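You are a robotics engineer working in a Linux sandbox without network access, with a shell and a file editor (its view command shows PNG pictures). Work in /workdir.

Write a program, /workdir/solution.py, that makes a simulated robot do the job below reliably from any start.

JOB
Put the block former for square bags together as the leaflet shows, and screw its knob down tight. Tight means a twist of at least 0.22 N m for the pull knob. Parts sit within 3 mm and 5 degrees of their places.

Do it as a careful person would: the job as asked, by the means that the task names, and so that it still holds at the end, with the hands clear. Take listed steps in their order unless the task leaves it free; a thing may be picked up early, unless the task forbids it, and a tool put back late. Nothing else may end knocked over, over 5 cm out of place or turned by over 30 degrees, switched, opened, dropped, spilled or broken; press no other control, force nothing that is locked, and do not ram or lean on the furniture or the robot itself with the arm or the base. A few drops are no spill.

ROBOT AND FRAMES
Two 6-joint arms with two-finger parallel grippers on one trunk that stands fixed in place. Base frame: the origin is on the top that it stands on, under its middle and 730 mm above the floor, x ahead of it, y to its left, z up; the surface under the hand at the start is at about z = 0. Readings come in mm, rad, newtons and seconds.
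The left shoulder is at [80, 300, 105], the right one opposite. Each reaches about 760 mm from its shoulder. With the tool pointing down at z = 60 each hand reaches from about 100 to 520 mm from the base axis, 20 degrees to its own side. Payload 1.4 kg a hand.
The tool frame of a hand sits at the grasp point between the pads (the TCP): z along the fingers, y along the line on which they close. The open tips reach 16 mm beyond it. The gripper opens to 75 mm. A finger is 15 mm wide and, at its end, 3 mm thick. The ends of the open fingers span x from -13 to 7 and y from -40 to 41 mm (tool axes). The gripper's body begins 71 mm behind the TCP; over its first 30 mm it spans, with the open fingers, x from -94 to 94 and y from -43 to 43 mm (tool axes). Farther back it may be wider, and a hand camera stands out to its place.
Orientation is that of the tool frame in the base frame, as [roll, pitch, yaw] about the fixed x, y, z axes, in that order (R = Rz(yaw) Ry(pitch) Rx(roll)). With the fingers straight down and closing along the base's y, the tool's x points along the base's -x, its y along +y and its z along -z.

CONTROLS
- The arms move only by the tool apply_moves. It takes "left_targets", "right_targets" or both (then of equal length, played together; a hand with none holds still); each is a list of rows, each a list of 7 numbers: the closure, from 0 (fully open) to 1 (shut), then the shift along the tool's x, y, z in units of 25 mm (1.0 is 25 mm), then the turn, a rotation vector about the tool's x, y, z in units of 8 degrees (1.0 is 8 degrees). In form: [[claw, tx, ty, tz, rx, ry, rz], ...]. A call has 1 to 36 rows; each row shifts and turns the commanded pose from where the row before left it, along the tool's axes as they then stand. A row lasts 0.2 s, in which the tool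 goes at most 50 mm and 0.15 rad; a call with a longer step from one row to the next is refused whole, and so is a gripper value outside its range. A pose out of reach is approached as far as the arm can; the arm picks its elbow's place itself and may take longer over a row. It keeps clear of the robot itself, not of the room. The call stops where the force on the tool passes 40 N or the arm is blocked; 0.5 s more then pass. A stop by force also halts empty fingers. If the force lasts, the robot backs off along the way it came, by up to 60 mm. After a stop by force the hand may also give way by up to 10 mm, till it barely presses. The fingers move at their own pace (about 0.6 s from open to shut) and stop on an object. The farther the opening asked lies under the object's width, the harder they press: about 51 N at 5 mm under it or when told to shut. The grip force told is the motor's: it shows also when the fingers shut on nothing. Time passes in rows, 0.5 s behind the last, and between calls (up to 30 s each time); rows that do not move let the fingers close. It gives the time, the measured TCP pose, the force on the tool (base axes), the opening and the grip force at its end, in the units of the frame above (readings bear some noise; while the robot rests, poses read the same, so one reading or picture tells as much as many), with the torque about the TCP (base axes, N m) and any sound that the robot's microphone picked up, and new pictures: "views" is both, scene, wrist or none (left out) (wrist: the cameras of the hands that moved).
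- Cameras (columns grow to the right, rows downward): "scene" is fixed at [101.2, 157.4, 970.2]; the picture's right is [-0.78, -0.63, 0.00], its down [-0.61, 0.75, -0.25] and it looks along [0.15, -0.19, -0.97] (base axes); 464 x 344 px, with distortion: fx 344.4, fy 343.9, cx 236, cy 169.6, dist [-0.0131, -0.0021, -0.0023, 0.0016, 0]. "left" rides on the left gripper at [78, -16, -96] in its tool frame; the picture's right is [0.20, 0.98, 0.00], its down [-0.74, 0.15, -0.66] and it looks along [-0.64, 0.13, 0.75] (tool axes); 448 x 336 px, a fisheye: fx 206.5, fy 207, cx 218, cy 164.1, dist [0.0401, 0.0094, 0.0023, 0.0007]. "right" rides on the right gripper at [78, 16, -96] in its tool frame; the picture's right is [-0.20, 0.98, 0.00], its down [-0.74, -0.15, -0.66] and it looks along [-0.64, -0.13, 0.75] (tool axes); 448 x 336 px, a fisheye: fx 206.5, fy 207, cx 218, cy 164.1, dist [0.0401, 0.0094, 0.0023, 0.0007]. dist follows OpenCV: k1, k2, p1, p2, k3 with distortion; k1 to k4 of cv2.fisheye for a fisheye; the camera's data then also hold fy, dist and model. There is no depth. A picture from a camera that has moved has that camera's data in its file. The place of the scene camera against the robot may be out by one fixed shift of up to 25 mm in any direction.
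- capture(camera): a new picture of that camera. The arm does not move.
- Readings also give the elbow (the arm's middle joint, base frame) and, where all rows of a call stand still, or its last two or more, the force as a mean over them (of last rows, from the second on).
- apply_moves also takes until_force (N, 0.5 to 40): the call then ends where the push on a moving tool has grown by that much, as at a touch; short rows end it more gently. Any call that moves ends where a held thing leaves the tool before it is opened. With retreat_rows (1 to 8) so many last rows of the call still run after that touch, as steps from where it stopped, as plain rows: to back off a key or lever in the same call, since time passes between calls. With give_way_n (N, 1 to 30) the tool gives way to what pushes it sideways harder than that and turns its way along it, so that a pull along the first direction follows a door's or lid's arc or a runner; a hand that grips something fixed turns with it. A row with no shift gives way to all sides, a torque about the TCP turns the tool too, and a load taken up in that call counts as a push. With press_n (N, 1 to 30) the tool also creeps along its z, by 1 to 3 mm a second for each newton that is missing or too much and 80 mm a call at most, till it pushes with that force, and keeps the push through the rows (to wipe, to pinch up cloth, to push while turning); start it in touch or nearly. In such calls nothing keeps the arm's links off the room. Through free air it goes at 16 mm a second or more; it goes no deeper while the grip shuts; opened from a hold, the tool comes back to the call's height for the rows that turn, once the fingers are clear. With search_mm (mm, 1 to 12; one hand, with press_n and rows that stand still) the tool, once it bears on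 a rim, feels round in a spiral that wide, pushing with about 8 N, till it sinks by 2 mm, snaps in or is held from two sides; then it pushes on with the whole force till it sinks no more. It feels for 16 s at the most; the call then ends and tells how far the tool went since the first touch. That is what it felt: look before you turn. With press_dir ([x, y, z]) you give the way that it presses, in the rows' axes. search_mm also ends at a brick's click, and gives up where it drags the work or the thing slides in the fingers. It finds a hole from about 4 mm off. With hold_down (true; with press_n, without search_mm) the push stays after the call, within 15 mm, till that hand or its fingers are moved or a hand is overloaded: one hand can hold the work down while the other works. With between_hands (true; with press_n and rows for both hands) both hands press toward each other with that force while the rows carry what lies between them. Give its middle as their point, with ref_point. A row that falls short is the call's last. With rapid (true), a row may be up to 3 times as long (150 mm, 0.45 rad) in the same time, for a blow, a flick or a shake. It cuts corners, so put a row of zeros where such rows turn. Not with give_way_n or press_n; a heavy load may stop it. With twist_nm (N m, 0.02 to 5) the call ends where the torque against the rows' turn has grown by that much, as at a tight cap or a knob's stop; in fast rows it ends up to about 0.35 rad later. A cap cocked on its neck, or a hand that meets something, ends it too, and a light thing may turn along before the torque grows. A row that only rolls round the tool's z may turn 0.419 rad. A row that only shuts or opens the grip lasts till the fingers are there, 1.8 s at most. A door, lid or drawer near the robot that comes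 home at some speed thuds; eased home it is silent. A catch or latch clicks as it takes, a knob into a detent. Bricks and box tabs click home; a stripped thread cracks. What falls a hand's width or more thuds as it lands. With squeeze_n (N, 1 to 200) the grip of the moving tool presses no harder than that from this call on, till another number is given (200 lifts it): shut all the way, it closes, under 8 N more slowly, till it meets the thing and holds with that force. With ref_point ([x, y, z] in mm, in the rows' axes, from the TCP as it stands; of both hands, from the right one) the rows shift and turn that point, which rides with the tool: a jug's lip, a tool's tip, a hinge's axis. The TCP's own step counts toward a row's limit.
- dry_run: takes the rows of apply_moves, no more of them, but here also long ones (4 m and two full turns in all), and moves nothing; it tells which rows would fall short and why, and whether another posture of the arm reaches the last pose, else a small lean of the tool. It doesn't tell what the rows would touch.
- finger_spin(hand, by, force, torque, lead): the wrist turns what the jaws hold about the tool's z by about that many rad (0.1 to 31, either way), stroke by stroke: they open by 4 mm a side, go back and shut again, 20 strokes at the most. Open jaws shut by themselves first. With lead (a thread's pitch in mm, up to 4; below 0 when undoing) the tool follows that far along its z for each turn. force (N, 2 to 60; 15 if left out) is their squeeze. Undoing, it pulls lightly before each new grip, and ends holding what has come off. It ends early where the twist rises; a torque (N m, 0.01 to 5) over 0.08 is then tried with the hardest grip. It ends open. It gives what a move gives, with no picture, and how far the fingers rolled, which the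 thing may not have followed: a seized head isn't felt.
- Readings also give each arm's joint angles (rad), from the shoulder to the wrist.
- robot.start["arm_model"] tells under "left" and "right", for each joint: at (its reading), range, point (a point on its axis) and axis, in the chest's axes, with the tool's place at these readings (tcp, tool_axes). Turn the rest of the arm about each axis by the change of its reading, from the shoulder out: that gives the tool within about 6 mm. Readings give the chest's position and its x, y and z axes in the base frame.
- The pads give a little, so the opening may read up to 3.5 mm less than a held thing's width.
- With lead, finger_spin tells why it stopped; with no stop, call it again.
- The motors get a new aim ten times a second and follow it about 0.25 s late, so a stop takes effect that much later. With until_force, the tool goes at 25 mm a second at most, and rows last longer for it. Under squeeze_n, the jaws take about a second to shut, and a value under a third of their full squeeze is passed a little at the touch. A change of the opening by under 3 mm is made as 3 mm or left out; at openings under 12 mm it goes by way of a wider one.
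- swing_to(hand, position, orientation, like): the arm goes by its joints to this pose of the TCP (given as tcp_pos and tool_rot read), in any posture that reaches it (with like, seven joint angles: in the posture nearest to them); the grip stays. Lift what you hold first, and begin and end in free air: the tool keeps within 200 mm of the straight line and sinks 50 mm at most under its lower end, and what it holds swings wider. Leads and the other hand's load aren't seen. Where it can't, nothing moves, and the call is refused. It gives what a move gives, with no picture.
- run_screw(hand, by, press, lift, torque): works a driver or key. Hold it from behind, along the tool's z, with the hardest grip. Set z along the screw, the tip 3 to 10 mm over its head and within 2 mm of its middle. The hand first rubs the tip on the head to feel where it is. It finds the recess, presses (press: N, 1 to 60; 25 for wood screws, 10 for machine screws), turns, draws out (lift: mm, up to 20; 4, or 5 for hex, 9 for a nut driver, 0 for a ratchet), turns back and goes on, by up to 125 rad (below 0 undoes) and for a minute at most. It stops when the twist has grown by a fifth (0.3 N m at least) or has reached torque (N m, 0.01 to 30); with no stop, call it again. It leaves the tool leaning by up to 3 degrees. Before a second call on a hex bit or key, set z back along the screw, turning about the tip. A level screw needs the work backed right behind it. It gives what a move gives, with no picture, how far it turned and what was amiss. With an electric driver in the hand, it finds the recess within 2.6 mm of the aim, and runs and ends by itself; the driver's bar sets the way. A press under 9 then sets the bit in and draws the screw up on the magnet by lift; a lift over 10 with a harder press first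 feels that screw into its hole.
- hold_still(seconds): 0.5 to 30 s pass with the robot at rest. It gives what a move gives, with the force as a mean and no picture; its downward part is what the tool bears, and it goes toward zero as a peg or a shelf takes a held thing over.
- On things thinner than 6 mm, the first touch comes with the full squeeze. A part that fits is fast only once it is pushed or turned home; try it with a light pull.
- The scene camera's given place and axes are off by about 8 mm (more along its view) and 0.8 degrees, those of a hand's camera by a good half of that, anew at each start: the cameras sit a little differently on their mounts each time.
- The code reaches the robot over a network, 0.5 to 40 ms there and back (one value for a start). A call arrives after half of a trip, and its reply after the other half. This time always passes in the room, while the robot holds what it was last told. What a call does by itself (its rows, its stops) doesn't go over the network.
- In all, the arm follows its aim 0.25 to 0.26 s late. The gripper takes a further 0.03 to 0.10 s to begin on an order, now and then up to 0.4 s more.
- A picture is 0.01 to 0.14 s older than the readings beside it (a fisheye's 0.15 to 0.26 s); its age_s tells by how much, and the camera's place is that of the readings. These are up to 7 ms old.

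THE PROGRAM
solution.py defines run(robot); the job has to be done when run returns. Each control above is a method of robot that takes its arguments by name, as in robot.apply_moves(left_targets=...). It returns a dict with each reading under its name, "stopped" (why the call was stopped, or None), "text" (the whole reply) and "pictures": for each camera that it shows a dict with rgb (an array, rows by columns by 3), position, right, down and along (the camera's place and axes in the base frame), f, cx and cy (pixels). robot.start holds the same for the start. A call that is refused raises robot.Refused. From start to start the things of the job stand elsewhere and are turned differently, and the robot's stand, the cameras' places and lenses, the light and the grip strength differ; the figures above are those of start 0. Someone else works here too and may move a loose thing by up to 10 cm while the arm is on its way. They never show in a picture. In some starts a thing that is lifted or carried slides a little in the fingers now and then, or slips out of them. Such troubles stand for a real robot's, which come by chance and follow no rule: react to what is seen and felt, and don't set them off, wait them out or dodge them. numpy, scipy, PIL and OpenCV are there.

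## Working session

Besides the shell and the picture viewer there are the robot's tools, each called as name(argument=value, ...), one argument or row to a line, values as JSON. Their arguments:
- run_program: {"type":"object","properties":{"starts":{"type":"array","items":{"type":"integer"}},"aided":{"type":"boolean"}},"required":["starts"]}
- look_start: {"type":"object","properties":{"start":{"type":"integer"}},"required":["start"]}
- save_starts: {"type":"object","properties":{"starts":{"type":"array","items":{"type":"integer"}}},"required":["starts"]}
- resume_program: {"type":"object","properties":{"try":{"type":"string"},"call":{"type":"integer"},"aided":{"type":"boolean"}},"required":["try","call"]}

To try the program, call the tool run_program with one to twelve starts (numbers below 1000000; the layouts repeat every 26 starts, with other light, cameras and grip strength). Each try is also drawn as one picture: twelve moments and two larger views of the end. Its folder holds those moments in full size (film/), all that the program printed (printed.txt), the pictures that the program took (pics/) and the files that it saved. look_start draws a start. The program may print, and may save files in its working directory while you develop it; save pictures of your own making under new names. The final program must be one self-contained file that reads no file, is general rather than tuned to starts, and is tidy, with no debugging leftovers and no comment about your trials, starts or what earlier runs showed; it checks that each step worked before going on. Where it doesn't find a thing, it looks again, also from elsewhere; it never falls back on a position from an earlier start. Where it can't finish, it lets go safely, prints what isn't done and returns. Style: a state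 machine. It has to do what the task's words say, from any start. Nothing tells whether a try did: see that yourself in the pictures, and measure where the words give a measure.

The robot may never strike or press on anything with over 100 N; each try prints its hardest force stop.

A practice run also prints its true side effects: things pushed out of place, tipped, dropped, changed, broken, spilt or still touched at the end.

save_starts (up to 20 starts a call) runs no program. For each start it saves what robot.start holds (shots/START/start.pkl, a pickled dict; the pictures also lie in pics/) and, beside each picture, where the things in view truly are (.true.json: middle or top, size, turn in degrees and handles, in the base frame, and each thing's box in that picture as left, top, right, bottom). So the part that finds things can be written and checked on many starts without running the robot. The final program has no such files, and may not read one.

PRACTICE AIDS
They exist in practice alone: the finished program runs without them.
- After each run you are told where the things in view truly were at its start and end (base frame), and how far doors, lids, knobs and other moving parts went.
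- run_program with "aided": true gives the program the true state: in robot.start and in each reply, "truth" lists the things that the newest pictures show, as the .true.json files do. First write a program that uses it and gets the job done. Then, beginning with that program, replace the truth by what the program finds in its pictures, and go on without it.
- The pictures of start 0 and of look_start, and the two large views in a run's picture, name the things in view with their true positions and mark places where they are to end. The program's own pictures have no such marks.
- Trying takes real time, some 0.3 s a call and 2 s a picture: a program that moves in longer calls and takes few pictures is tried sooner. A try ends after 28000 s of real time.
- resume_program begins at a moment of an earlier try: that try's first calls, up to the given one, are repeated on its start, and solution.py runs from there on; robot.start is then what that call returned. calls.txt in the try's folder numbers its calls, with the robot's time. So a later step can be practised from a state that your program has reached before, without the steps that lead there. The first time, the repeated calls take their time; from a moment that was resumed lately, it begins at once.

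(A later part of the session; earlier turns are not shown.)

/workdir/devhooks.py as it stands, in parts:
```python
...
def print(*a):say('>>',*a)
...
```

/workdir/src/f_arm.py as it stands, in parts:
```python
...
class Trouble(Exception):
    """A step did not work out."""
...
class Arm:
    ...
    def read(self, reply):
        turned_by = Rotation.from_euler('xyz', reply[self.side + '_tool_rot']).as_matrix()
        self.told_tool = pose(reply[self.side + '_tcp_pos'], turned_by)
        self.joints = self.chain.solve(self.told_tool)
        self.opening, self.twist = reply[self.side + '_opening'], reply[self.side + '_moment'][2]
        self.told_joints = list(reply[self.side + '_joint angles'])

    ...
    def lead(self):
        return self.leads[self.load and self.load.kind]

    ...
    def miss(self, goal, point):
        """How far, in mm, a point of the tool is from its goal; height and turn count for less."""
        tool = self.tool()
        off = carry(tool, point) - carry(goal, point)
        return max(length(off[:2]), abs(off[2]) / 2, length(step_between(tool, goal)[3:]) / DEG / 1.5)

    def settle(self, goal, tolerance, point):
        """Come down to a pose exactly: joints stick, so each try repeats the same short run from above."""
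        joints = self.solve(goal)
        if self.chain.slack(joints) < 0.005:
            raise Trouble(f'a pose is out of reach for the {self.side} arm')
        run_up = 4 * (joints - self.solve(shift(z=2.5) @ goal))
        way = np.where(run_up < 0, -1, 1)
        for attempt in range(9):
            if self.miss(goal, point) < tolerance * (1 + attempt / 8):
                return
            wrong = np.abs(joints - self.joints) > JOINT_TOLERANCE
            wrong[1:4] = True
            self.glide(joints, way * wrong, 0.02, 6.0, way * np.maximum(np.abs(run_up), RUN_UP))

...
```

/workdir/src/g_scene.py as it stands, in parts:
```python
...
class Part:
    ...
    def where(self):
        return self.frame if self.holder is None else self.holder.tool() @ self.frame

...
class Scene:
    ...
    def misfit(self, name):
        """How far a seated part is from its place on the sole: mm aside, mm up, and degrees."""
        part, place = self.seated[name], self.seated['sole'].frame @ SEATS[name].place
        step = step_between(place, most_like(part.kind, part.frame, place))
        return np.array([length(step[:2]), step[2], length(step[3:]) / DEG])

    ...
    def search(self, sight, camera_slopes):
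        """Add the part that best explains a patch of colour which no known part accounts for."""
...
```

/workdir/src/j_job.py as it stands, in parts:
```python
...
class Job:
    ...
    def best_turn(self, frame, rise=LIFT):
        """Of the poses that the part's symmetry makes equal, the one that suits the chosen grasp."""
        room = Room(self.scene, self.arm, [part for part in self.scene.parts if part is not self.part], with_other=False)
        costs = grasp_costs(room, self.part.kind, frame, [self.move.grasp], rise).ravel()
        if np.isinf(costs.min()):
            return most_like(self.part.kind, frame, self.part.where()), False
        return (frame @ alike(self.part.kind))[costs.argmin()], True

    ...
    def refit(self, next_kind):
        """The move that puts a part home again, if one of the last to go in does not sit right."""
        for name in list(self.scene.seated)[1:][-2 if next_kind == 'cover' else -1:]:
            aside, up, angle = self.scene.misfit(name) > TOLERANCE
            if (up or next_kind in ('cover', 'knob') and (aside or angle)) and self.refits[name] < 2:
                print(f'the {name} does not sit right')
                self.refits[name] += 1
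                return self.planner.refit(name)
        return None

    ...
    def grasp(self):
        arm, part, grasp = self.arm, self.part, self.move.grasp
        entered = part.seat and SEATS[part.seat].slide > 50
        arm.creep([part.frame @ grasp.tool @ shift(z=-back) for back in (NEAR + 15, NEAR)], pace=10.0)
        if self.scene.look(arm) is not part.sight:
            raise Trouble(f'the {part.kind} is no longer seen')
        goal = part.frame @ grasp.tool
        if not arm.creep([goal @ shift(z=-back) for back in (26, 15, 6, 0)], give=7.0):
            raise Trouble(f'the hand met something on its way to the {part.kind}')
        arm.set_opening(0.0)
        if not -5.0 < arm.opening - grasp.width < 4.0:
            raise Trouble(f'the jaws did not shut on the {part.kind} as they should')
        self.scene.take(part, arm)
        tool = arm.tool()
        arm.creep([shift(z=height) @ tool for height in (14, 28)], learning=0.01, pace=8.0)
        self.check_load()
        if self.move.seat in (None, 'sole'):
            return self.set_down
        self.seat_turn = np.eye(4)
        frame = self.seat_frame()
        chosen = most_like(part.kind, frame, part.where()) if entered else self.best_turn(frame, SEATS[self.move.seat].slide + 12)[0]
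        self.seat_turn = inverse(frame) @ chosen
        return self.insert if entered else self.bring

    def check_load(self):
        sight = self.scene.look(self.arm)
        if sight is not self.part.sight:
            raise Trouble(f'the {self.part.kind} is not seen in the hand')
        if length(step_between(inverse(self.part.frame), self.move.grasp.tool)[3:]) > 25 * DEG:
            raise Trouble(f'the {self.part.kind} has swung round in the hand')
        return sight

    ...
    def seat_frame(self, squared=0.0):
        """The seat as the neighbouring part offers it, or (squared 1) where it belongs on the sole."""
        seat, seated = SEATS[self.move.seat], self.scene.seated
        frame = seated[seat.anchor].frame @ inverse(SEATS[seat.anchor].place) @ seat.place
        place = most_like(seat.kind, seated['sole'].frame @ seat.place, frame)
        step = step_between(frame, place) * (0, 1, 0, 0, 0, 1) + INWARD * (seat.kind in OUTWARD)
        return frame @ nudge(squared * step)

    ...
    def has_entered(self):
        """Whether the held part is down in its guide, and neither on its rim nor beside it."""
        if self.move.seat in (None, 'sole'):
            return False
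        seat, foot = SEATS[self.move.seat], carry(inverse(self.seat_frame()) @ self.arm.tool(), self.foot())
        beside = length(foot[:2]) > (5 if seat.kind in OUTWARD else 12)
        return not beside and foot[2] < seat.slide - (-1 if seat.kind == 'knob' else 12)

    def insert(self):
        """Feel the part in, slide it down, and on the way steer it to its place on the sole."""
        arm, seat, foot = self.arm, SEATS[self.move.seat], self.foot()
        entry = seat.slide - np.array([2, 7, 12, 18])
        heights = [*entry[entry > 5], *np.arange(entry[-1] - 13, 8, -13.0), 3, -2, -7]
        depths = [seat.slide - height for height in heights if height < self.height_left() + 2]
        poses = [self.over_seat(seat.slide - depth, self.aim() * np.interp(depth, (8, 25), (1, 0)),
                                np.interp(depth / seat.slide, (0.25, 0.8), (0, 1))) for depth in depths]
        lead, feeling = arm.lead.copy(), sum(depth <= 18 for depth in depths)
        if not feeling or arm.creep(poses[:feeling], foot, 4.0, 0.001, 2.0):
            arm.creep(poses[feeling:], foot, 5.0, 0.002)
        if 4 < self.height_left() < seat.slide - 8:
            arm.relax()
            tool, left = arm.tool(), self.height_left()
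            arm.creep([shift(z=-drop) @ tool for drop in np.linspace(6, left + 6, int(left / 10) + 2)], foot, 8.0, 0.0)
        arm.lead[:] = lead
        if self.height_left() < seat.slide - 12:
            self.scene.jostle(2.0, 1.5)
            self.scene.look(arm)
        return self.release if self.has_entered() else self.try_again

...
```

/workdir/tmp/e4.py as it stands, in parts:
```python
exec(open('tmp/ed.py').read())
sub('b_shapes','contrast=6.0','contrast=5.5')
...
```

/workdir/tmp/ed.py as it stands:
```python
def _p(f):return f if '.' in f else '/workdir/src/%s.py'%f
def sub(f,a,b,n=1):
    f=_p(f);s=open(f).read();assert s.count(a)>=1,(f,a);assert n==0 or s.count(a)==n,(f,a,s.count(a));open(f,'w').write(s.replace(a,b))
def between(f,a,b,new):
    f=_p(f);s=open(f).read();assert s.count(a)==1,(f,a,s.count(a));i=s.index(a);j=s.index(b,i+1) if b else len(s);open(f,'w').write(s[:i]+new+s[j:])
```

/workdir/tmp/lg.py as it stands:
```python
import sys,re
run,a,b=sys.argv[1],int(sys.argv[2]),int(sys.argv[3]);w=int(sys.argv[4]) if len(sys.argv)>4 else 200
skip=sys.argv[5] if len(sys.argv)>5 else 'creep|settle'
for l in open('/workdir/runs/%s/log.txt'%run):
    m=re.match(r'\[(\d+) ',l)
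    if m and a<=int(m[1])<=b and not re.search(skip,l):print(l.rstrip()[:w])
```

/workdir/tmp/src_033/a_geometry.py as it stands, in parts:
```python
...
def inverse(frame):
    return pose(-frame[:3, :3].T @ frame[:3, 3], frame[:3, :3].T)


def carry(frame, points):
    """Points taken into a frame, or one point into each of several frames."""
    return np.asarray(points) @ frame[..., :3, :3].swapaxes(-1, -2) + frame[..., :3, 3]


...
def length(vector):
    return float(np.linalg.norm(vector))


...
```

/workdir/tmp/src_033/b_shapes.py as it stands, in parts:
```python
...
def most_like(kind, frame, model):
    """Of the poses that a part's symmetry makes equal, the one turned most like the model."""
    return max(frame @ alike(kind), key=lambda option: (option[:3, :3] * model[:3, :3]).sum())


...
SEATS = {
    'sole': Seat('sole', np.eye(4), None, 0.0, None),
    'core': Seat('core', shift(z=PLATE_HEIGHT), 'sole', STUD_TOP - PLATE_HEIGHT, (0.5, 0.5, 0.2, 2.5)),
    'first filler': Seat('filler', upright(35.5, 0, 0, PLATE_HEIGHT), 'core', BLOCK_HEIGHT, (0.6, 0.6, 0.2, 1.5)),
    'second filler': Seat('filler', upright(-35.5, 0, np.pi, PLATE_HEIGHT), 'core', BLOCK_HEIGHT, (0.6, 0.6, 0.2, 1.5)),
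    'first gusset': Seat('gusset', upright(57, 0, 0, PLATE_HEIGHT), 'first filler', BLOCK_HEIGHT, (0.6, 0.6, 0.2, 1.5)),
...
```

```bash
cd /workdir && export OMP_NUM_THREADS=1; python3 tmp/ins3.py 031 032; python3 tmp/ins3.py 033; python3 tmp/lg.py 033_start93 188 302 230 'settle|STATE (bring|align)' | sed -e 's/look \([0-9]*\) . .*est/look \1 est/' | cut -c1-200 | head -50
```

```text
cor first tries 24 missed 4 | later 11 missed 7 true-est [0.27 0.21] [1.36 0.4 ]
fil first tries 47 missed 6 | later 13 missed 6 true-est [-0.38 -0.02] [0.57 0.58]
gus first tries 48 missed 7 | later 7 missed 0 true-est [-0.26 -0.07] [0.55 0.49]
cov first tries 24 missed 1 | later 1 missed 0 true-est [-0.16  0.18] [0.52 0.45]
cor first tries 12 missed 0 | later 0 missed 0 true-est [0.1  0.23] [1.38 0.47]
fil first tries 24 missed 8 | later 16 missed 8 true-est [-0.23  0.  ] [0.48 0.69]
gus first tries 25 missed 7 | later 12 missed 7 true-est [-0.15 -0.05] [0.57 0.75]
cov first tries 10 missed 0 | later 0 missed 0 true-est [0.04 0.39] [0.45 0.6 ]
[189 t329] look 42 est [ 36.2  -0.4 105.4] yaw 0.1 | true [ 35.    1.2 104. ] yaw 0 tilt 0
[189 t329] STATE insert
[191 t332]   creep False 4 0.3,1,3 0.1,1.1,7.9
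[191 t332]   inserted filler left 101.3 misses 0
[191 t332] STATE try_again
[192 t334]   creep True 1 0,-1,0.1
[194 t336] look 43 est [ 35.1 -60.1 133. ] yaw 0.1 | true [ 33.8 -58.8 131.9] yaw 0 tilt 0
[196 t339] look 44 est [ 35.2 -60.7 113.6] yaw 0.3 | true [ 34.1 -60.2 112.9] yaw 1 tilt 0
[198 t342]   creep True 2 1.1,0.2,0.1 1.5,0.3,-1.3
[199 t343]   creep True 1 1.5,0.5,1.1
[204 t352] look 45 est [ 37.    1.  101.4] yaw -0.1 | true [ 35.4   2.  100. ] yaw 0 tilt 2
[209 t362] look 46 est [ 36.    0.3 103.7] yaw 0.2 | true [ 35.    1.2 103. ] yaw 0 tilt 0
[209 t362] STATE insert
[211 t365]   creep False 4 1,0.4,3.1 0.6,0.4,7.8
[211 t365]   inserted filler left 101.2 misses 1
[211 t365] STATE try_again
[212 t366]   creep True 1 0.4,-0.4,-0.7
[214 t369] look 47 est [ 35.6 -61.6 132.4] yaw -0.6 | true [ 35.6 -59.8 131.9] yaw 0 tilt 0
[216 t371] look 48 est [ 35.7 -61.6 115. ] yaw 0.1 | true [ 35.1 -60.7 113.9] yaw 0 tilt 0
[218 t374]   creep True 2 -1.5,1.4,0.6 -1.8,-2.3,-1
[219 t376]   creep True 1 -1.6,-1.2,-1.3
[226 t390] look 49 est [ 37.3   1.4 103.9] yaw 0.1 | true [ 36.    2.9 103. ] yaw 0 tilt 0
[229 t395] look 50 est [ 36.3   1.3 104.9] yaw 0.2 | true [ 35.5   2.  104. ] yaw 0 tilt 0
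[229 t395] STATE insert
[231 t399]   creep False 4 1,0.8,3 0.8,0.6,7.5
[231 t399]   inserted filler left 100.9 misses 2
[231 t399] STATE try_again
[232 t400]   creep True 1 -0.4,-0.6,0
[234 t403] look 51 est [ 35.8 -60.8 132.6] yaw -0.3 | true [ 34.8 -59.3 131.9] yaw 0 tilt 0
[236 t405] look 52 est [ 37.  -60.  114.5] yaw 0.0 | true [ 36.1 -58.8 114. ] yaw 0 tilt 0
[238 t408]   creep True 2 1.1,1.3,0.4 -0.1,-0.2,-0.3
[239 t409]   creep True 1 -0.6,0.6,2.4
[244 t419] look 53 est [ 35.8  -1.7 105.5] yaw 0.4 | true [ 34.9  -1.  104. ] yaw 0 tilt 0
[248 t427] look 54 est [ 36.5  -0.9 101.1] yaw 0.2 | true [ 35.9   0.7 100. ] yaw 0 tilt 1
[254 t438] look 55 est [ 36.   -0.7 105.8] yaw 0.2 | true [ 34.6   0.4 105. ] yaw 0 tilt 0
[257 t444] look 56 est [ 35.9  -0.8 104.9] yaw 0.2 | true [ 34.6   0.4 104. ] yaw 0 tilt 0
[257 t444] STATE insert
[259 t447]   creep False 4 -0.7,-0.4,2.8 -0.5,-0.3,7.4
[259 t447]   inserted filler left 100.8 misses 3
[259 t447] STATE try_again
[260 t448]   creep True 1 0.8,0.7,0.5
[262 t451] look 57 est [ 34.1 -61.8 132.2] yaw -0.4 | true [ 32.9 -60.5 130.9] yaw 0 tilt 0
[264 t453] look 58 est [ 35.8 -62.2 112.9] yaw 0.2 | true [ 35.1 -60.6 111.9] yaw 1 tilt 0
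[266 t456]   creep True 2 -1.6,1.4,-0.7 -0.9,-0.1,-1.1
[267 t458]   creep True 1 -0.3,-0.1,-0.2
[274 t471] look 59 est [ 38.7   1.4 103.8] yaw -0.1 | true [ 37.4   3.3 103. ] yaw 0 tilt 0
[281 t485] look 60 est [ 36.8  -0.3 101.2] yaw 0.3 | true [ 35.9   0.7 100. ] yaw 0 tilt 1
[285 t493] look 61 est [ 36.8   0.2 103.3] yaw -0.1 | true [ 35.9   0.7 102. ] yaw 0 tilt 0
[285 t493] STATE insert
[289 t499]   creep True 4 -0.7,-0.1,-0.4 -1,0.3,1 -0.2,-0.4,0.4 0.3,-1.1,-0.1
```

View /workdir/tmp/ins3.png

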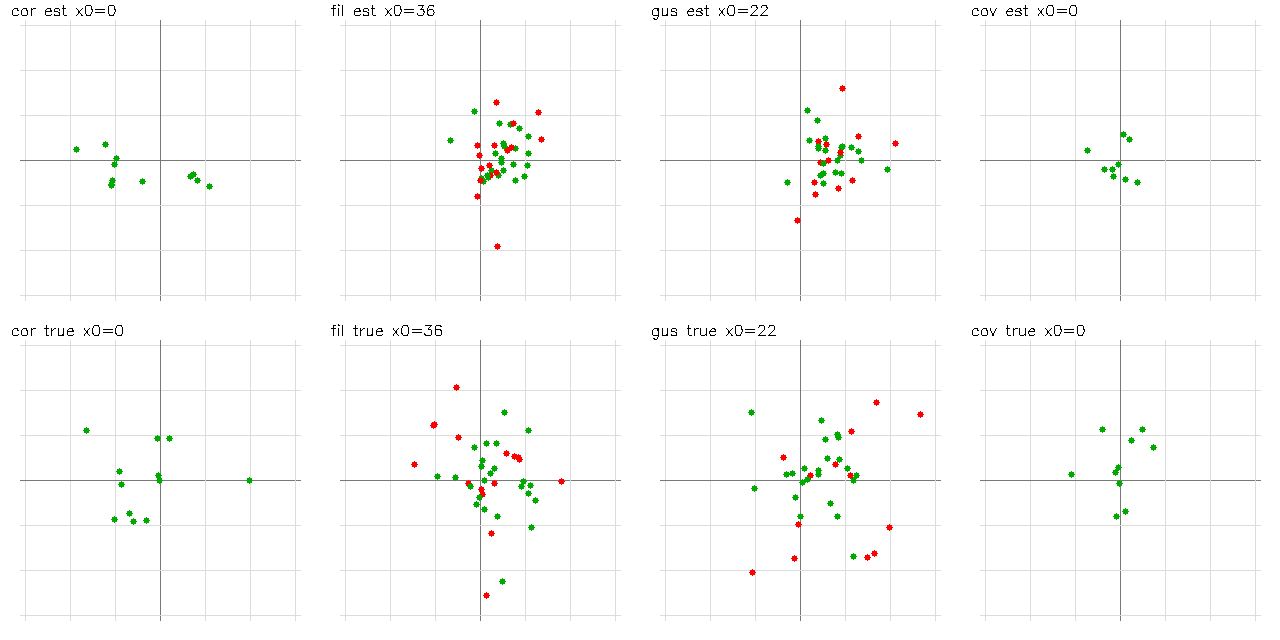

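```bash
cd /workdir && export OMP_NUM_THREADS=1; diff tmp/src_031/j_job.py tmp/src_033/j_job.py | grep '^[<>]' | cut -c1-150; cat > tmp/ins4.py <<'E'
import sys,re,glob,numpy as np
for run in sorted(sum([glob.glob('/workdir/runs/%s*'%a) for a in sys.argv[1:]],[])):
    L=open(run+'/log.txt').read().split('\n');kind='';last=None
    for i,l in enumerate(L):
        m=re.search(r'>> the (\w+) hand takes the (\w+)',l)
        if m:kind=m[2][:3];side=m[1][0]
        m=re.search(r'est \[(.*?)\] yaw (\S+) \| true \[(.*?)\] yaw (\S+) tilt (\S+)',l)
        if m:last=(np.array(m[1].split(),float),float(m[2]),np.array(m[3].split(),float),m[4],m[5])
        if 'STATE insert' in l and kind in('fil','gus'):
            j=i+1
            while 'STATE' not in L[j]:j+=1
            if 'try_again' in L[j]:
                s=np.sign(last[0][0]);c={'fil':36,'gus':22}[kind]
                print(run.split('_start')[1],l.split()[0][1:],kind,side,'est',(s*last[0][:2]-(c,0)).round(1),'true',(s*last[2][:2]-(c,0)).round(1),'z',last[0][2],last[2][2],'yaw',last[1],last[3],'tilt',last[4],'|',L[i+1].split('creep')[-1][:62],'|',L[j-1].split('left')[-1][:6])
E
python3 tmp/ins4.py 033; grep -n "DOVE\|def dovetail" -A3 src/b_shapes.py | head -60
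```

```text
< # How far a dovetail is held outward, so that the blocks' faces clear each other
< OUTWARD = {'filler': 1.3, 'gusset': 1.0}
> # mm by which a dovetail is held outward as it enters, so that the blocks' faces clear each other,
> # and the inward step, foot first, that leaves no play between them in the end
> OUTWARD = {'filler': 1.0, 'gusset': 1.2}
> INWARD = np.array([-3.5, 0, 0, 0, 1.5 * DEG, 0])
> # mm by which the held core seems nearer to the camera than it is
> CORE_ALLOWANCE = 1.2
<         return frame @ nudge(squared * step_between(frame, place) * (0, 1, 0, 0, 0, 1))
>         step = step_between(frame, place) * (0, 1, 0, 0, 0, 1) + INWARD * (seat.kind in OUTWARD)
>         return frame @ nudge(squared * step)
<         kind = self.part.kind
<         return (OUTWARD[kind], 0) + AIMS[self.misses] if kind in OUTWARD else 1.4 * AIMS[self.misses]
>         kind, toward_camera = self.part.kind, (self.seat_turn @ inverse(self.part.frame))[:2, 0]
>         if kind in OUTWARD:
>             return AIMS[self.misses] + (OUTWARD[kind], 0)
>         return 1.4 * AIMS[self.misses] + CORE_ALLOWANCE * toward_camera * (kind == 'core')
<         foot = carry(inverse(self.seat_frame()) @ self.arm.tool(), self.foot())
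<         return length(foot[:2]) < 5 and foot[2] < SEATS[self.move.seat].slide - (-1 if self.part.kind == 'knob' else 12)
>         seat, foot = SEATS[self.move.seat], carry(inverse(self.seat_frame()) @ self.arm.tool(), self.foot())
>         beside = length(foot[:2]) > (5 if seat.kind in OUTWARD else 12)
>         return not beside and foot[2] < seat.slide - (-1 if seat.kind == 'knob' else 12)
<         outward = np.array([OUTWARD.get(seat.kind, 0), 0])
<         poses = [self.over_seat(seat.slide - depth, self.aim() * np.interp(depth, (8, 25), (1, 0))
<                                 - outward * np.interp(depth, (25, 45), (0, 0.5)),
<                                 np.interp(depth / seat.slide, (0.25, 0.7), (0, 1))) for depth in depths]
>         poses = [self.over_seat(seat.slide - depth, self.aim() * np.interp(depth, (8, 25), (1, 0)),
>                                 np.interp(depth / seat.slide, (0.25, 0.8), (0, 1))) for depth in depths]
102 139 fil r est [ 0.  -0.2] true [ 0.  -0.4] z 104.2 103.0 yaw -0.0 0 tilt 0 |  False 4 0.4,0.9,3 1.2,0.3,7.9 |  101.9
102 302 gus r est [ 0.4 -0.1] true [0.3 0.1] z 103.6 102.9 yaw -0.2 0 tilt 0 |  True 4 -0.5,-1.2,1.6 0.6,-0.7,1.2 0.2,-0.4,1.6 0.9,0.1,0.7 |  0.3 m
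102 331 gus r est [0.6 0. ] true [1.2 0.1] z 105.0 104.0 yaw -0.0 0 tilt 0 |  False 4 0.9,1.5,2.8 0.5,1.4,7.8 |  101.0
102 354 gus r est [0.9 1.6] true [1.1 1.1] z 104.9 104.0 yaw -0.1 0 tilt 0 |  False 4 0,1.1,3 -0.2,1.4,7.8 |  101.0
102 373 gus r est [ 0.  -1.3] true [-1. -2.] z 105.6 104.0 yaw -0.0 0 tilt 0 |  False 4 0.8,0.7,3 0.8,1,8.2 |  101.2
102 388 gus r est [2.1 0.3] true [ 2. -1.] z 103.7 103.0 yaw 0.1 0 tilt 0 |  False 4 0.5,1.6,3.1 0.8,1.7,8 |  101.0
102 406 gus r est [ 0.3 -0.5] true [ 0. -1.] z 104.8 104.0 yaw -0.1 0 tilt 0 |  True 4 -0.1,-0.2,0.6 -0.6,-0.3,0.4 -0.4,-0.3,0.1 -0.3,-0.2,0. |  0.3 m
102 567 gus l est [13.2  9.7] true [13.4 10.3] z 104.0 103.8 yaw -0.3 0 tilt 4 |  True 4 0.2,-2.2,-7.7 -0.5,-2.6,-4.9 1.3,-4.9,0.7 0.6,-5,-8 |  0.8 m
92 280 gus r est [0.4 0.4] true [-0.3  0.5] z 104.5 102.1 yaw -0.0 -1 tilt 0 |  False 4 0.8,0.8,3.9 1.2,0.2,8.1 |  100.8
93 189 fil r est [ 0.2 -0.4] true [-1.   1.2] z 105.4 104.0 yaw 0.1 0 tilt 0 |  False 4 0.3,1,3 0.1,1.1,7.9 |  101.3
93 209 fil r est [0.  0.3] true [-1.   1.2] z 103.7 103.0 yaw 0.2 0 tilt 0 |  False 4 1,0.4,3.1 0.6,0.4,7.8 |  101.2
93 229 fil r est [0.3 1.3] true [-0.5  2. ] z 104.9 104.0 yaw 0.2 0 tilt 0 |  False 4 1,0.8,3 0.8,0.6,7.5 |  100.9
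93 257 fil r est [-0.1 -0.8] true [-1.4  0.4] z 104.9 104.0 yaw 0.2 0 tilt 0 |  False 4 -0.7,-0.4,2.8 -0.5,-0.3,7.4 |  100.8
93 337 gus r est [ 1.2 -0.5] true [ 1.5 -1.7] z 105.1 103.9 yaw 0.1 -1 tilt 0 |  False 4 0.2,1.3,2.5 0.4,2,7.4 |  101.1
93 352 gus r est [ 0.8 -0.6] true [ 1.6 -1.6] z 104.4 103.9 yaw 0.2 -1 tilt 0 |  False 4 0.4,1.4,2.4 0.3,1.9,7.4 |  101.3
94 136 fil l est [ 0.4 -0.3] true [ 0.  -0.2] z 105.5 105.1 yaw -0.1 0 tilt 0 |  False 4 0.8,-1.1,2.5 0.8,-1,7.1 |  100.6
95 132 fil l est [0.  0.2] true [-0.5  0.9] z 104.5 104.0 yaw -0.3 0 tilt 0 |  False 4 0.6,-0.9,2.8 1,-0.7,7.5 |  100.9
95 229 fil l est [0.3 0.3] true [0.9 0.5] z 104.2 104.0 yaw -0.1 -1 tilt 0 |  False 4 1.2,-1.4,2.6 1.9,-1.2,7.7 |  101.1
95 244 fil l est [0.7 0.8] true [0.8 0.5] z 104.0 103.0 yaw 0.0 -1 tilt 0 |  False 4 1.4,0.3,2.7 1,0.2,7.4 |  100.8
95 258 fil l est [1.3 1.1] true [0.8 0.5] z 104.3 104.0 yaw -0.0 -1 tilt 0 |  False 4 0.6,-1.1,2.8 0.8,-0.8,7.6 |  101.0
95 273 fil l est [ 0.4 -1.9] true [ 0.1 -2.6] z 104.8 104.0 yaw -0.2 -1 tilt 0 |  False 4 0.4,-1,2.6 -0.5,-1.6,7.1 |  100.5
95 289 fil l est [1.4 0.5] true [ 1.8 -0. ] z 104.7 104.0 yaw -0.1 -1 tilt 0 |  False 4 0.9,0.4,2.5 0.9,0.8,7.5 |  100.9
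95 345 gus l est [0.9 0.2] true [0.8 0.4] z 104.7 103.9 yaw -0.2 0 tilt 0 |  False 4 1.6,-1.7,2.5 2.7,-1.9,7.3 |  100.6
96 233 fil l est [0.7 0.3] true [0.6 0.6] z 104.6 103.9 yaw 0.2 1 tilt 0 |  True 4 0.3,-0.3,0.5 -0.3,1,-1.2 0.9,0.8,-0.5 -0,0.3,0.5 |  6.2 m
96 302 gus l est [1.3 0.5] true [2.7 1.5] z 103.8 101.8 yaw 0.0 0 tilt 0 |  False 4 0.4,-1,4.2 |  101.0
96 318 gus l est [0.6 0.4] true [1.7 1.7] z 104.0 101.8 yaw 0.2 1 tilt 0 |  False 4 1.2,-1.9,4 |  101.3
97 186 fil l est [ 0.2 -0.2] true [-0.2 -0.1] z 104.1 103.1 yaw -0.0 0 tilt 0 |  False 4 0.6,-1.1,2.5 0.3,-1.3,7.3 |  101.0
97 322 gus r est [ 0.4 -0.8] true [-0.1 -1.8] z 105.8 104.0 yaw 0.1 0 tilt 0 |  False 4 0.3,-0.7,3.4 -0.1,-0.3,8.2 |  101.4
99 161 fil r est [0.7 0.2] true [ 0.3 -0.1] z 103.9 102.9 yaw 0.0 0 tilt 0 |  False 4 -0.5,-0.3,0.9 -0.4,0.4,2.5 -0.1,0.8,6.7 |  95.3 
99 186 fil r est [ 0.  -0.4] true [ 0.2 -1.2] z 105.2 104.9 yaw -0.1 -1 tilt 0 |  False 4 1.2,1.3,2.4 1.3,1.4,7.5 |  101.1
```

```bash
cd /workdir && export OMP_NUM_THREADS=1; for r in "302 316" "406 422"; do python3 tmp/lg.py 033_start102 $r 420 'settle|STATE (bring|align)' | cut -c1-330; done;  python3 tmp/lg.py 033_start102 505 594 420 'STATE (bring|align)' | sed -e 's/look \([0-9]*\) . .*est/look \1 est/'| cut -c1-220
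```

```text
[302 t544] look 63 r gus* s0.83 c0.96 u0, cor= s0.90 c0.89 u0, fil= s0.91 c0.85 u0 est [ 22.4  -0.1 103.6] yaw -0.2 | true [ 22.3   0.1 102.9] yaw 0 tilt 0
[302 t544] STATE insert
[306 t550]   creep True 4 -0.5,-1.2,1.6 0.6,-0.7,1.2 0.2,-0.4,1.6 0.9,0.1,0.7
[314 t560]   creep False 8 0.6,-0.1,0.7 0.4,0.3,0.3 0,1,-1.6 1,1.3,0.3 0.9,2.2,0.2 1.3,2,1.7 1.7,1.8,2.7 1.9,1.8,7.5
[315 t561] look 64 r fil= s0.82 c0.89 u1, cor= s0.91 c0.90 u2, fil= s0.81 c0.75 u3, gus* s0.71 c0.55 u1 est [25.6 -0.1 -0.1] yaw 1.7 | true [21.  -0.6 -0. ] yaw 0 tilt 1
[315 t561]   inserted gusset left 0.3 misses 0
[315 t561] STATE try_again
[406 t713] look 83 r gus* s0.82 c0.96 u0, fil= s0.90 c0.88 u0 est [ 22.3  -0.5 104.8] yaw -0.1 | true [ 22.  -1. 104.] yaw 0 tilt 0
[406 t713] STATE insert
[410 t719]   creep True 4 -0.1,-0.2,0.6 -0.6,-0.3,0.4 -0.4,-0.3,0.1 -0.3,-0.2,0.3
[418 t729]   creep False 8 -0.3,0,-2.3 1.2,-0.4,-0.1 -0.4,1.7,0.6 0.6,2.1,1.5 0.9,2.7,4.8 1,2.8,2.5 0.8,3.2,3.2 0.5,3.2,7.2
[419 t730] look 84 r fil= s0.80 c0.93 u0, cor= s0.89 c0.89 u3, fil= s0.78 c0.80 u2, gus* s0.68 c0.59 u1 est [25.3  0.1  0.1] yaw 2.1 | true [21.  -0.6 -0. ] yaw 0 tilt 1
[419 t730]   inserted gusset left 0.3 misses 5
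[419 t730] STATE try_again
[506 t879] look 99 est [ 24.3 -62.6 127.4] yaw -0.1 | true [ 24.3 -62.6 127.1] yaw 0 tilt 1
[508 t882] look 100 est [ 20.6 -62.8 115.4] yaw -0.3 | true [ 21.4 -62.6 114.2] yaw 0 tilt 0
[510 t885]   creep True 2 -1.2,0.5,-1.4 -0.9,0.3,-0.2
[511 t887]   creep True 1 0.2,-0.8,3.7
[517 t902]   settle miss 0.9 -2.8,3,-1.5 -0.8,0.5,-1.4 -0.8,0.3,0.3 0.9,-1.1,1.2 -1,-0,-1.2 0.6,-0.6,1.2
[518 t903] look 101 est [ 22.4   2.4 105.6] yaw 0.1 | true [ 22.4   3.5 104.9] yaw 0 tilt 0
[526 t923]   settle miss 0.9 -0.6,0.5,1 -0.4,-1.7,-1.3 -0.9,0.2,1.4 0.7,-0.5,-2 -1.8,1.2,0.9 1.3,-1.4,0.8 1,-1.1,0.7 0.8,0.2,0.4
[527 t923] look 102 est [ 23.2   1.1 100.9] yaw -0.1 | true [ 23.4   1.4 100.9] yaw 0 tilt 2
[536 t945]   settle miss 12.3 4.8,-6.5,6.1 4.6,-6.4,3 5.1,-6.5,-1.9 8.2,-10,2.9 6.7,-7.9,-4.1 5.5,-6.1,1.9 8.7,-9.6,2 5.1,-4.3,0.4 7.5,-9.8,1.3
[537 t946] look 103 est [ 31.2   6.5 105.2] yaw -0.2 | true [ 30.5   6.4 104.8] yaw 0 tilt 2
[546 t968]   settle miss 15.9 7.4,-8.3,5.2 8.1,-10.4,-3.4 11,-13.6,7.8 5.2,-7.2,-1.9 12.7,-14,3.4 6.3,-8.1,0.7 13,-16.9,-1.1 4.4,-8.1,2.5 11.6,-10.9,4.6
[547 t969] look 104 est [ 31.8  10.1 109.9] yaw -0.0 | true [ 31.5  10.4 109.8] yaw 0 tilt 4
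[556 t992]   settle miss 18.0 7.5,-12.7,4.5 11.3,-13.1,3.1 4.9,-7,0.8 7.2,-8.8,3.8 7.8,-9,-1.7 6.7,-9.3,9.2 6.8,-6.9,-4.9 12.7,-16.1,3.6 12.7,-12.8,9
[557 t992] look 105 est [ 31.9   7.9 107.9] yaw -0.2 | true [ 31.4   7.4 106.9] yaw 0 tilt 3
[566 t1015]   settle miss 19.5 2.9,-4.7,0.2 7.7,-8.9,2.5 7.6,-10.3,3.5 9.3,-11.6,1.4 6.4,-8.2,2 6.8,-9.4,-4 13,-15.2,7.5 6.2,-9,6.1 12.5,-15.1,4.1
[567 t1015] look 106 est [ 35.2   9.7 104. ] yaw -0.3 | true [ 35.4  10.3 103.8] yaw 0 tilt 4
[567 t1015] STATE insert
[571 t1023]   creep True 4 0.2,-2.2,-7.7 -0.5,-2.6,-4.9 1.3,-4.9,0.7 0.6,-5,-8
[579 t1033]   creep False 8 0.4,-5.6,-4.4 0.4,-6,-3 0.5,-6.3,-1.7 0.9,-6.1,-2.6 0.5,-6.2,-0.5 0.9,-6.5,-0.2 0.6,-6.5,2.1 0.2,-7.5,6.5
[580 t1034] look 107 est [28.3  3.2  0. ] yaw 1.4 | true [29.9  3.  -0.1] yaw 1 tilt 0
[580 t1034]   inserted gusset left 0.8 misses 0
[580 t1034] STATE try_again
[587 t1044]   creep True 7 -0.2,-0.3,-1.3 -0.6,-1.5,0.1 -1.5,-0.5,0.5 -1.8,-0.7,0 -1.8,-1.3,0.5 -1,-1.8,-2 -3.9,4.6,-8.4
[589 t1046] look 108 est [ 25.8 -60.1 125.9] yaw 1.7 | true [ 26.4 -58.6 125.3] yaw 2 tilt 1
[591 t1049] look 109 est [ 14.1 -67.9 106.2] yaw -0.0 | true [ 14.9 -67.6 105.3] yaw 0 tilt 3
[593 t1052]   creep True 2 -3,-1.5,-2.3 -7.1,8.9,-6
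[594 t1053]   creep True 1 -5.1,5.5,-6.9
[594 t1053] >> align: a pose is out of reach for the left arm
[594 t1053] STATE recover
```

```bash
cd /workdir && export OMP_NUM_THREADS=1; cat > tmp/ins5.py <<'E'
import sys,re,glob,numpy as np
rows=[]
for run in sorted(sum([glob.glob('/workdir/runs/%s*'%a) for a in sys.argv[1:]],[])):
    try:L=open(run+'/log.txt').read().split('\n')
    except:continue
    kind='';last=None
    for i,l in enumerate(L):
        m=re.search(r'>> the (\w+) hand takes the (\w+)',l)
        if m:kind=m[2][:3];side=m[1][0];n=0
        m=re.search(r'est \[(.*?)\] yaw (\S+) \| true \[(.*?)\] yaw (\S+) tilt (\S+)',l)
        if m:last=(np.array(m[1].split(),float),float(m[2]),np.array(m[3].split(),float),m[4],m[5])
        if 'STATE insert' in l and kind in('fil','gus') and last and last[0][2]>50:
            j=i+1
            while 'STATE' not in L[j]:j+=1
            m=re.search(r'left (\S+)',L[j-1])
            if not m:continue
            s=np.sign(last[0][0]);c={'fil':36,'gus':22}[kind]
            rows.append((kind=='gus',n,float(m[1])>88,*(s*last[0][:2]-(c,0)),*(s*last[2][:2]-(c,0))));n+=1
R=np.array(rows,float);print(len(R))
for g in(0,1):
  for name,col in(('est x',3),('true x',5),('est y',4),('true y',6)):
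    k=(R[:,0]==g)&(R[:,1]<2);o=[]
    e=[-3,-1,-.5,-.1,.2,.5,.8,1.2,1.7,4] if 'x' in name else [-4,-1.2,-.7,-.3,0,.3,.7,1.2,4]
    for a,b in zip(e,e[1:]):
        q=k&(R[:,col]>=a)&(R[:,col]<b);o.append('%g:%d/%d'%(a,R[q,2].sum(),q.sum()))
    print('fg'[g],name,' '.join(o))
E
python3 tmp/ins5.py 02 03; grep -n -i "tail\|groove" src/b_shapes.py | head -20
```

```text
344
f est x -3:0/0 -1:0/0 -0.5:0/0 -0.1:4/6 0.2:5/32 0.5:14/60 0.8:4/34 1.2:5/19 1.7:0/0
f true x -3:0/2 -1:3/6 -0.5:5/30 -0.1:4/27 0.2:4/19 0.5:3/22 0.8:5/26 1.2:5/14 1.7:3/5
f est y -4:0/0 -1.2:0/0 -0.7:3/23 -0.3:11/48 0:7/33 0.3:8/38 0.7:3/9 1.2:0/0
f true y -4:0/4 -1.2:3/17 -0.7:4/28 -0.3:4/28 0:4/17 0.3:7/28 0.7:5/18 1.2:5/11
g est x -3:2/2 -1:0/0 -0.5:1/6 -0.1:0/14 0.2:8/27 0.5:10/51 0.8:6/46 1.2:1/5 1.7:0/1
g true x -3:0/1 -1:4/10 -0.5:7/30 -0.1:2/23 0.2:2/18 0.5:1/24 0.8:5/31 1.2:4/11 1.7:1/2
g est y -4:0/0 -1.2:1/1 -0.7:6/29 -0.3:3/37 0:9/44 0.3:6/35 0.7:2/5 1.2:1/1
g true y -4:3/14 -1.2:2/11 -0.7:4/23 -0.3:3/24 0:2/25 0.3:6/23 0.7:2/20 1.2:6/12
103:    """The piece and the edges of a dovetail tongue with tapered ends."""
113:    """Half the outline of a grooved face, from its corner inward, and the pieces beside the groove."""
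130:    (nose, edges), (groove, pieces) = tongue(8, 1), cheeks(-16)
131:    half = [(8, 5.1), (8, HALF_WIDTH)] + groove
139:    groove, pieces = cheeks(-13)
140:    half = [(13, 19), (13, HALF_WIDTH)] + groove
```

```bash
cd /workdir && export OMP_NUM_THREADS=1; python3 - <<'E'
import pickle,numpy as np
np.set_printoptions(precision=3,suppress=True,linewidth=200)
J=pickle.load(open('runs/033_start102/joints.pkl','rb'))
for j in J:
    if 511<=j['call']<=538:print(j['call'],j['after'],j['cmd']-j['after'],np.array(j['force']))
s=pickle.load(open('shots/0/start.pkl','rb'));print(np.array(s['arm_model']['left']['range'])[[0,1,3,4,5,6]].T)
E
```

```text
511 [ 0.888  0.593  0.695  1.37   1.273 -0.537] [-0.009  0.026 -0.02   0.01   0.002 -0.005] [-4.4  3.8 -3.3]
512 [ 0.888  0.619  0.702  1.393  1.273 -0.537] [-0.007 -0.016 -0.026 -0.002  0.003 -0.003] [ 2.6 -3.5  0.6]
513 [ 0.887  0.618  0.706  1.381  1.271 -0.538] [-0.005 -0.009 -0.044  0.007  0.001 -0.001] [ 3.7 -4.2  1.3]
514 [ 0.889  0.623  0.689  1.392  1.273 -0.539] [-0.006 -0.008 -0.044  0.005  0.005 -0.   ] [-0.6  0.  -3.1]
515 [ 0.889  0.625  0.684  1.388  1.274 -0.538] [-0.005 -0.008 -0.039  0.007  0.005 -0.001] [ 6.4 -7.2  4.5]
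516 [ 0.891  0.628  0.686  1.393  1.276 -0.536] [-0.007 -0.011 -0.038  0.005 -0.001 -0.003] [ 6.  -5.5  2.4]
517 [ 0.887  0.629  0.675  1.395  1.273 -0.537] [ 0.002 -0.016 -0.025 -0.001 -0.001 -0.001] [ 7.2 -7.3  5.9]
518 [ 0.887  0.628  0.677  1.393  1.273 -0.538] [ 0.002 -0.014 -0.026  0.001 -0.    -0.   ] [ 2.8 -1.9  0.4]
519 [ 0.891  0.617  0.696  1.387  1.269 -0.539] [ 0.001 -0.011 -0.029 -0.001  0.006  0.001] [-0.9  1.3 -5.3]
520 [ 0.895  0.618  0.704  1.376  1.272 -0.536] [-0.006 -0.007 -0.042  0.011 -0.002 -0.003] [ 7.5 -9.4  6. ]
521 [ 0.895  0.627  0.675  1.4    1.276 -0.535] [-0.003 -0.012 -0.026 -0.001  0.    -0.002] [ 4.6 -3.9  2.7]
522 [ 0.888  0.621  0.701  1.379  1.267 -0.536] [-0.001 -0.011 -0.036  0.007  0.004 -0.   ] [ 7.8 -7.   3.1]
523 [ 0.891  0.621  0.687  1.397  1.268 -0.539] [-0.002 -0.011 -0.032 -0.002  0.006  0.002] [-0.4  1.5 -4.1]
524 [ 0.892  0.619  0.694  1.38   1.273 -0.536] [-0.004 -0.008 -0.035  0.006  0.003 -0.002] [ 7.5 -7.3  6.2]
525 [ 0.89   0.628  0.678  1.392  1.269 -0.536] [-0.001 -0.014 -0.022  0.002  0.005 -0.002] [ 7.4 -9.   5. ]
526 [ 0.89   0.634  0.667  1.402  1.271 -0.538] [-0.003 -0.027  0.002 -0.013  0.004  0.001] [ 1.3 -0.4 -4. ]
527 [ 0.891  0.633  0.67   1.399  1.274 -0.536] [-0.004 -0.025 -0.001 -0.01   0.001 -0.001] [ 4.  -3.3  2.4]
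528 [ 0.898  0.675  0.555  1.452  1.285 -0.538] [-0.002 -0.009 -0.014  0.019  0.004  0.001] [ 6.1 -6.7  4.5]
529 [ 0.898  0.676  0.566  1.445  1.286 -0.533] [-0.003  0.007 -0.037  0.045 -0.001  0.009] [-1.4  3.3 -5.1]
530 [ 0.896  0.692  0.558  1.449  1.285 -0.534] [-0.004  0.008 -0.049  0.061 -0.002  0.005] [ 6.6 -6.6  4.4]
531 [ 0.897  0.697  0.531  1.451  1.286 -0.534] [-0.005  0.004 -0.032  0.069 -0.005  0.002] [ 5.5 -5.2  2.9]
532 [ 0.896  0.699  0.555  1.445  1.285 -0.533] [-0.005 -0.003 -0.044  0.075 -0.004 -0.   ] [ 1.6 -1.3 -2.7]
533 [ 0.896  0.689  0.546  1.457  1.286 -0.533] [-0.006  0.    -0.046  0.063 -0.006 -0.   ] [ 6.3 -7.3  3.3]
534 [ 0.894  0.693  0.542  1.445  1.284 -0.534] [-0.005 -0.001 -0.042  0.075 -0.004  0.001] [ 5.1 -7.1  2.6]
535 [ 0.893  0.688  0.554  1.457  1.284 -0.535] [-0.001  0.004 -0.053  0.062 -0.005  0.   ] [ 7.  -6.5  4.2]
536 [ 0.898  0.697  0.537  1.449  1.286 -0.534] [-0.002 -0.001 -0.037  0.07  -0.007 -0.001] [ 5.  -4.7  2.1]
537 [ 0.898  0.696  0.538  1.449  1.286 -0.533] [-0.002 -0.    -0.038  0.071 -0.007 -0.002] [ 4.2 -5.1  1.7]
538 [ 0.896  0.683  0.543  1.45   1.286 -0.534] [-0.002  0.012 -0.046  0.076  0.003 -0.   ] [ 6.1 -4.2  3.6]
[[-2.583 -1.536  0.035 -1.536  0.035 -2.059]
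 [ 3.019  2.059  3.054  1.536  3.107  2.059]]
```

```bash
cd /workdir && export OMP_NUM_THREADS=1; python3 - <<'E'
import pickle,numpy as np,glob
np.set_printoptions(precision=3,suppress=True,linewidth=200)
A=[];C=[]
for f in glob.glob('runs/03[123]*/joints.pkl'):
    for j in pickle.load(open(f,'rb')):A.append(j['after']);C.append(j['cmd'])
A=np.array(A);C=np.array(C)
print(np.nanmin(A,0),np.nanmax(A,0));print(np.nanmin(C,0),np.nanmax(C,0))
for lo in np.arange(1.36,1.54,.02):
    k=(C[:,3]>=lo)&(C[:,3]<lo+.02);print('%.2f'%lo,k.sum(),np.percentile((C-A)[k,3],[10,50,90]) if k.any() else '')
for i,rg in((5,np.arange(1.85,2.06,.04)),(1,np.arange(-1.0,-.7,.05))):
  for lo in rg:
    k=(np.abs(C[:,i]) >=lo)&(np.abs(C[:,i])<lo+.04) if i==5 else (C[:,i]>=lo)&(C[:,i]<lo+.05);print(i,'%.2f'%lo,k.sum(),np.percentile(np.abs(C-A)[k,i],[10,50,90]) if k.any() else '')
E
```

```text
[-0.911 -0.867  0.496 -0.295  0.429 -2.045] [2.339 0.984 2.627 1.532 2.571 2.051]
[-0.91  -0.864  0.491 -0.315  0.407 -2.049] [2.345 0.994 2.641 1.526 2.593 2.049]
1.36 719 [-0.015 -0.001  0.013]
1.38 644 [-0.017 -0.005  0.012]
1.40 756 [-0.015 -0.002  0.012]
1.42 917 [-0.012  0.001  0.013]
1.44 1169 [-0.012  0.001  0.012]
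1.46 414 [-0.011  0.008  0.017]
1.48 140 [-0.004  0.008  0.016]
1.50 82 [0.003 0.009 0.019]
1.52 145 [0.006 0.015 0.077]
5 1.85 37 [0.001 0.005 0.013]
5 1.89 25 [0.002 0.007 0.014]
5 1.93 38 [0.001 0.009 0.015]
5 1.97 31 [0.003 0.007 0.016]
5 2.01 33 [0.001 0.007 0.015]
5 2.05 0 
1 -1.00 0 
1 -0.95 0 
1 -0.90 2 [0.003 0.003 0.003]
1 -0.85 0 
1 -0.80 2 [0.003 0.003 0.003]
1 -0.75 28 [0.001 0.004 0.011]
1 -0.70 37 [0.003 0.008 0.012]
```

```bash
cd /workdir && export OMP_NUM_THREADS=1; python3 - <<'E'
exec(open('tmp/ed.py').read())
sub('f_arm',"""            if self.miss(goal, point) < tolerance * (1 + attempt / 8):
                return
""","""            miss = self.miss(goal, point)
            if miss < tolerance * (1 + attempt / 8):
                return
            if miss > 6 and attempt > 2:
                self.lead[:] = FRICTION_LEAD
                raise Trouble(f'the {self.side} arm does not come to rest where it should')
""")
sub('j_job',"""OUTWARD = {'filler': 1.0, 'gusset': 1.2}
INWARD =""","""DOVETAILED, OUTWARD = ('filler', 'gusset'), 1.2
INWARD =""")
sub('j_job',"(seat.kind in OUTWARD)\n        return frame","(seat.kind in DOVETAILED)\n        return frame")
sub('j_job',"""        if kind in OUTWARD:
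            return AIMS[self.misses] + (OUTWARD[kind], 0)""","""        if kind in DOVETAILED:
            return AIMS[self.misses] + (OUTWARD, 0)""")
between('j_job',"        seat, foot = SEATS[self.move.seat], carry(inverse(self.seat_frame())","    def insert(self)","""        seat, held = SEATS[self.move.seat], inverse(self.seat_frame()) @ self.part.where() @ inverse(self.seat_turn)
        beside = length(carry(held, seat.slide / 2 * UP)[:2]) > (6.3 if seat.kind in DOVETAILED else 12)
        return not beside and held[2, 3] < seat.slide - (-1 if seat.kind == 'knob' else 12)

""")
between('j_job',"            aside, up, angle = self.scene.misfit(name) > TOLERANCE","                print(f'the {name} does not sit","""            allowed = TOLERANCE * (1 if next_kind in ('cover', 'knob') else (2.5, 1, 2.5))
            if (self.scene.misfit(name) > allowed).any() and self.refits[name] < 2:
""")
sub('j_job',"""        entered = part.seat and SEATS[part.seat].slide > 50
""","""        was_seated = part.seat is not None
""")
between('j_job',"        chosen = most_like(part.kind, frame, part.where()) if entered","    def check_load","""        if was_seated:
            self.seat_turn = inverse(frame) @ most_like(part.kind, frame, part.where())
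            return self.insert if self.has_entered() else self.try_again
        self.seat_turn = inverse(frame) @ self.best_turn(frame, SEATS[self.move.seat].slide + 12)[0]
        return self.bring

""")
E
grep -n "OUTWARD" src/*.py; grep -n "^SEATS" -B3 -A16 src/b_shapes.py; python3 tmp/plan.py 14 16 2>&1 | cut -c1-300
```

```text
src/j_job.py:17:DOVETAILED, OUTWARD = ('filler', 'gusset'), 1.2
src/j_job.py:304:            return AIMS[self.misses] + (OUTWARD, 0)
248-# Where each part belongs on the sole, in the leaflet's order: the seat that it fits onto, how far
249-# it slides from first touch to its seat, and its play there (mm along, across and up; degrees)
250-Seat = collections.namedtuple('Seat', 'kind place anchor slide play')
251:SEATS = {
252-    'sole': Seat('sole', np.eye(4), None, 0.0, None),
253-    'core': Seat('core', shift(z=PLATE_HEIGHT), 'sole', STUD_TOP - PLATE_HEIGHT, (0.5, 0.5, 0.2, 2.5)),
254-    'first filler': Seat('filler', upright(35.5, 0, 0, PLATE_HEIGHT), 'core', BLOCK_HEIGHT, (0.6, 0.6, 0.2, 1.5)),
255-    'second filler': Seat('filler', upright(-35.5, 0, np.pi, PLATE_HEIGHT), 'core', BLOCK_HEIGHT, (0.6, 0.6, 0.2, 1.5)),
256-    'first gusset': Seat('gusset', upright(57, 0, 0, PLATE_HEIGHT), 'first filler', BLOCK_HEIGHT, (0.6, 0.6, 0.2, 1.5)),
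257-    'second gusset': Seat('gusset', upright(-57, 0, np.pi, PLATE_HEIGHT), 'second filler', BLOCK_HEIGHT, (0.6, 0.6, 0.2, 1.5)),
258-    'cover': Seat('cover', shift(z=PLATE_HEIGHT + BLOCK_HEIGHT), 'core', 19.0, (0.7, 0.7, 0.2, 2.5)),
259-    'knob': Seat('knob', shift(z=PLATE_HEIGHT + BLOCK_HEIGHT + COVER_HEIGHT), 'cover', 7.0, (0.7, 0.7, 3.0, 10.0))}
16 site [225. -50.] 120 (2.2s) | sol:ll25 c0 | cor:ll29 c0 | fil:ll29 c0 | fil:ll29 c0 | gus:ll29 c0 | gus:ll29 c4 | RELAY cov:rl16 c6 | cov:ll16 c0 | kno:rl22 c0 4s
14 site [325. -25.] 75 (2.2s) | RELAY cov:ll36 c5 | sol:ll25 c0 | cor:rl29 c0 | fil:rl29 c0 | RELAY fil:ll29 c0 | fil:rl29 c0 | gus:ll45 c1 | gus:rl24 c4 | cov:ll22 c0 | kno:ll22 c0 4s
```

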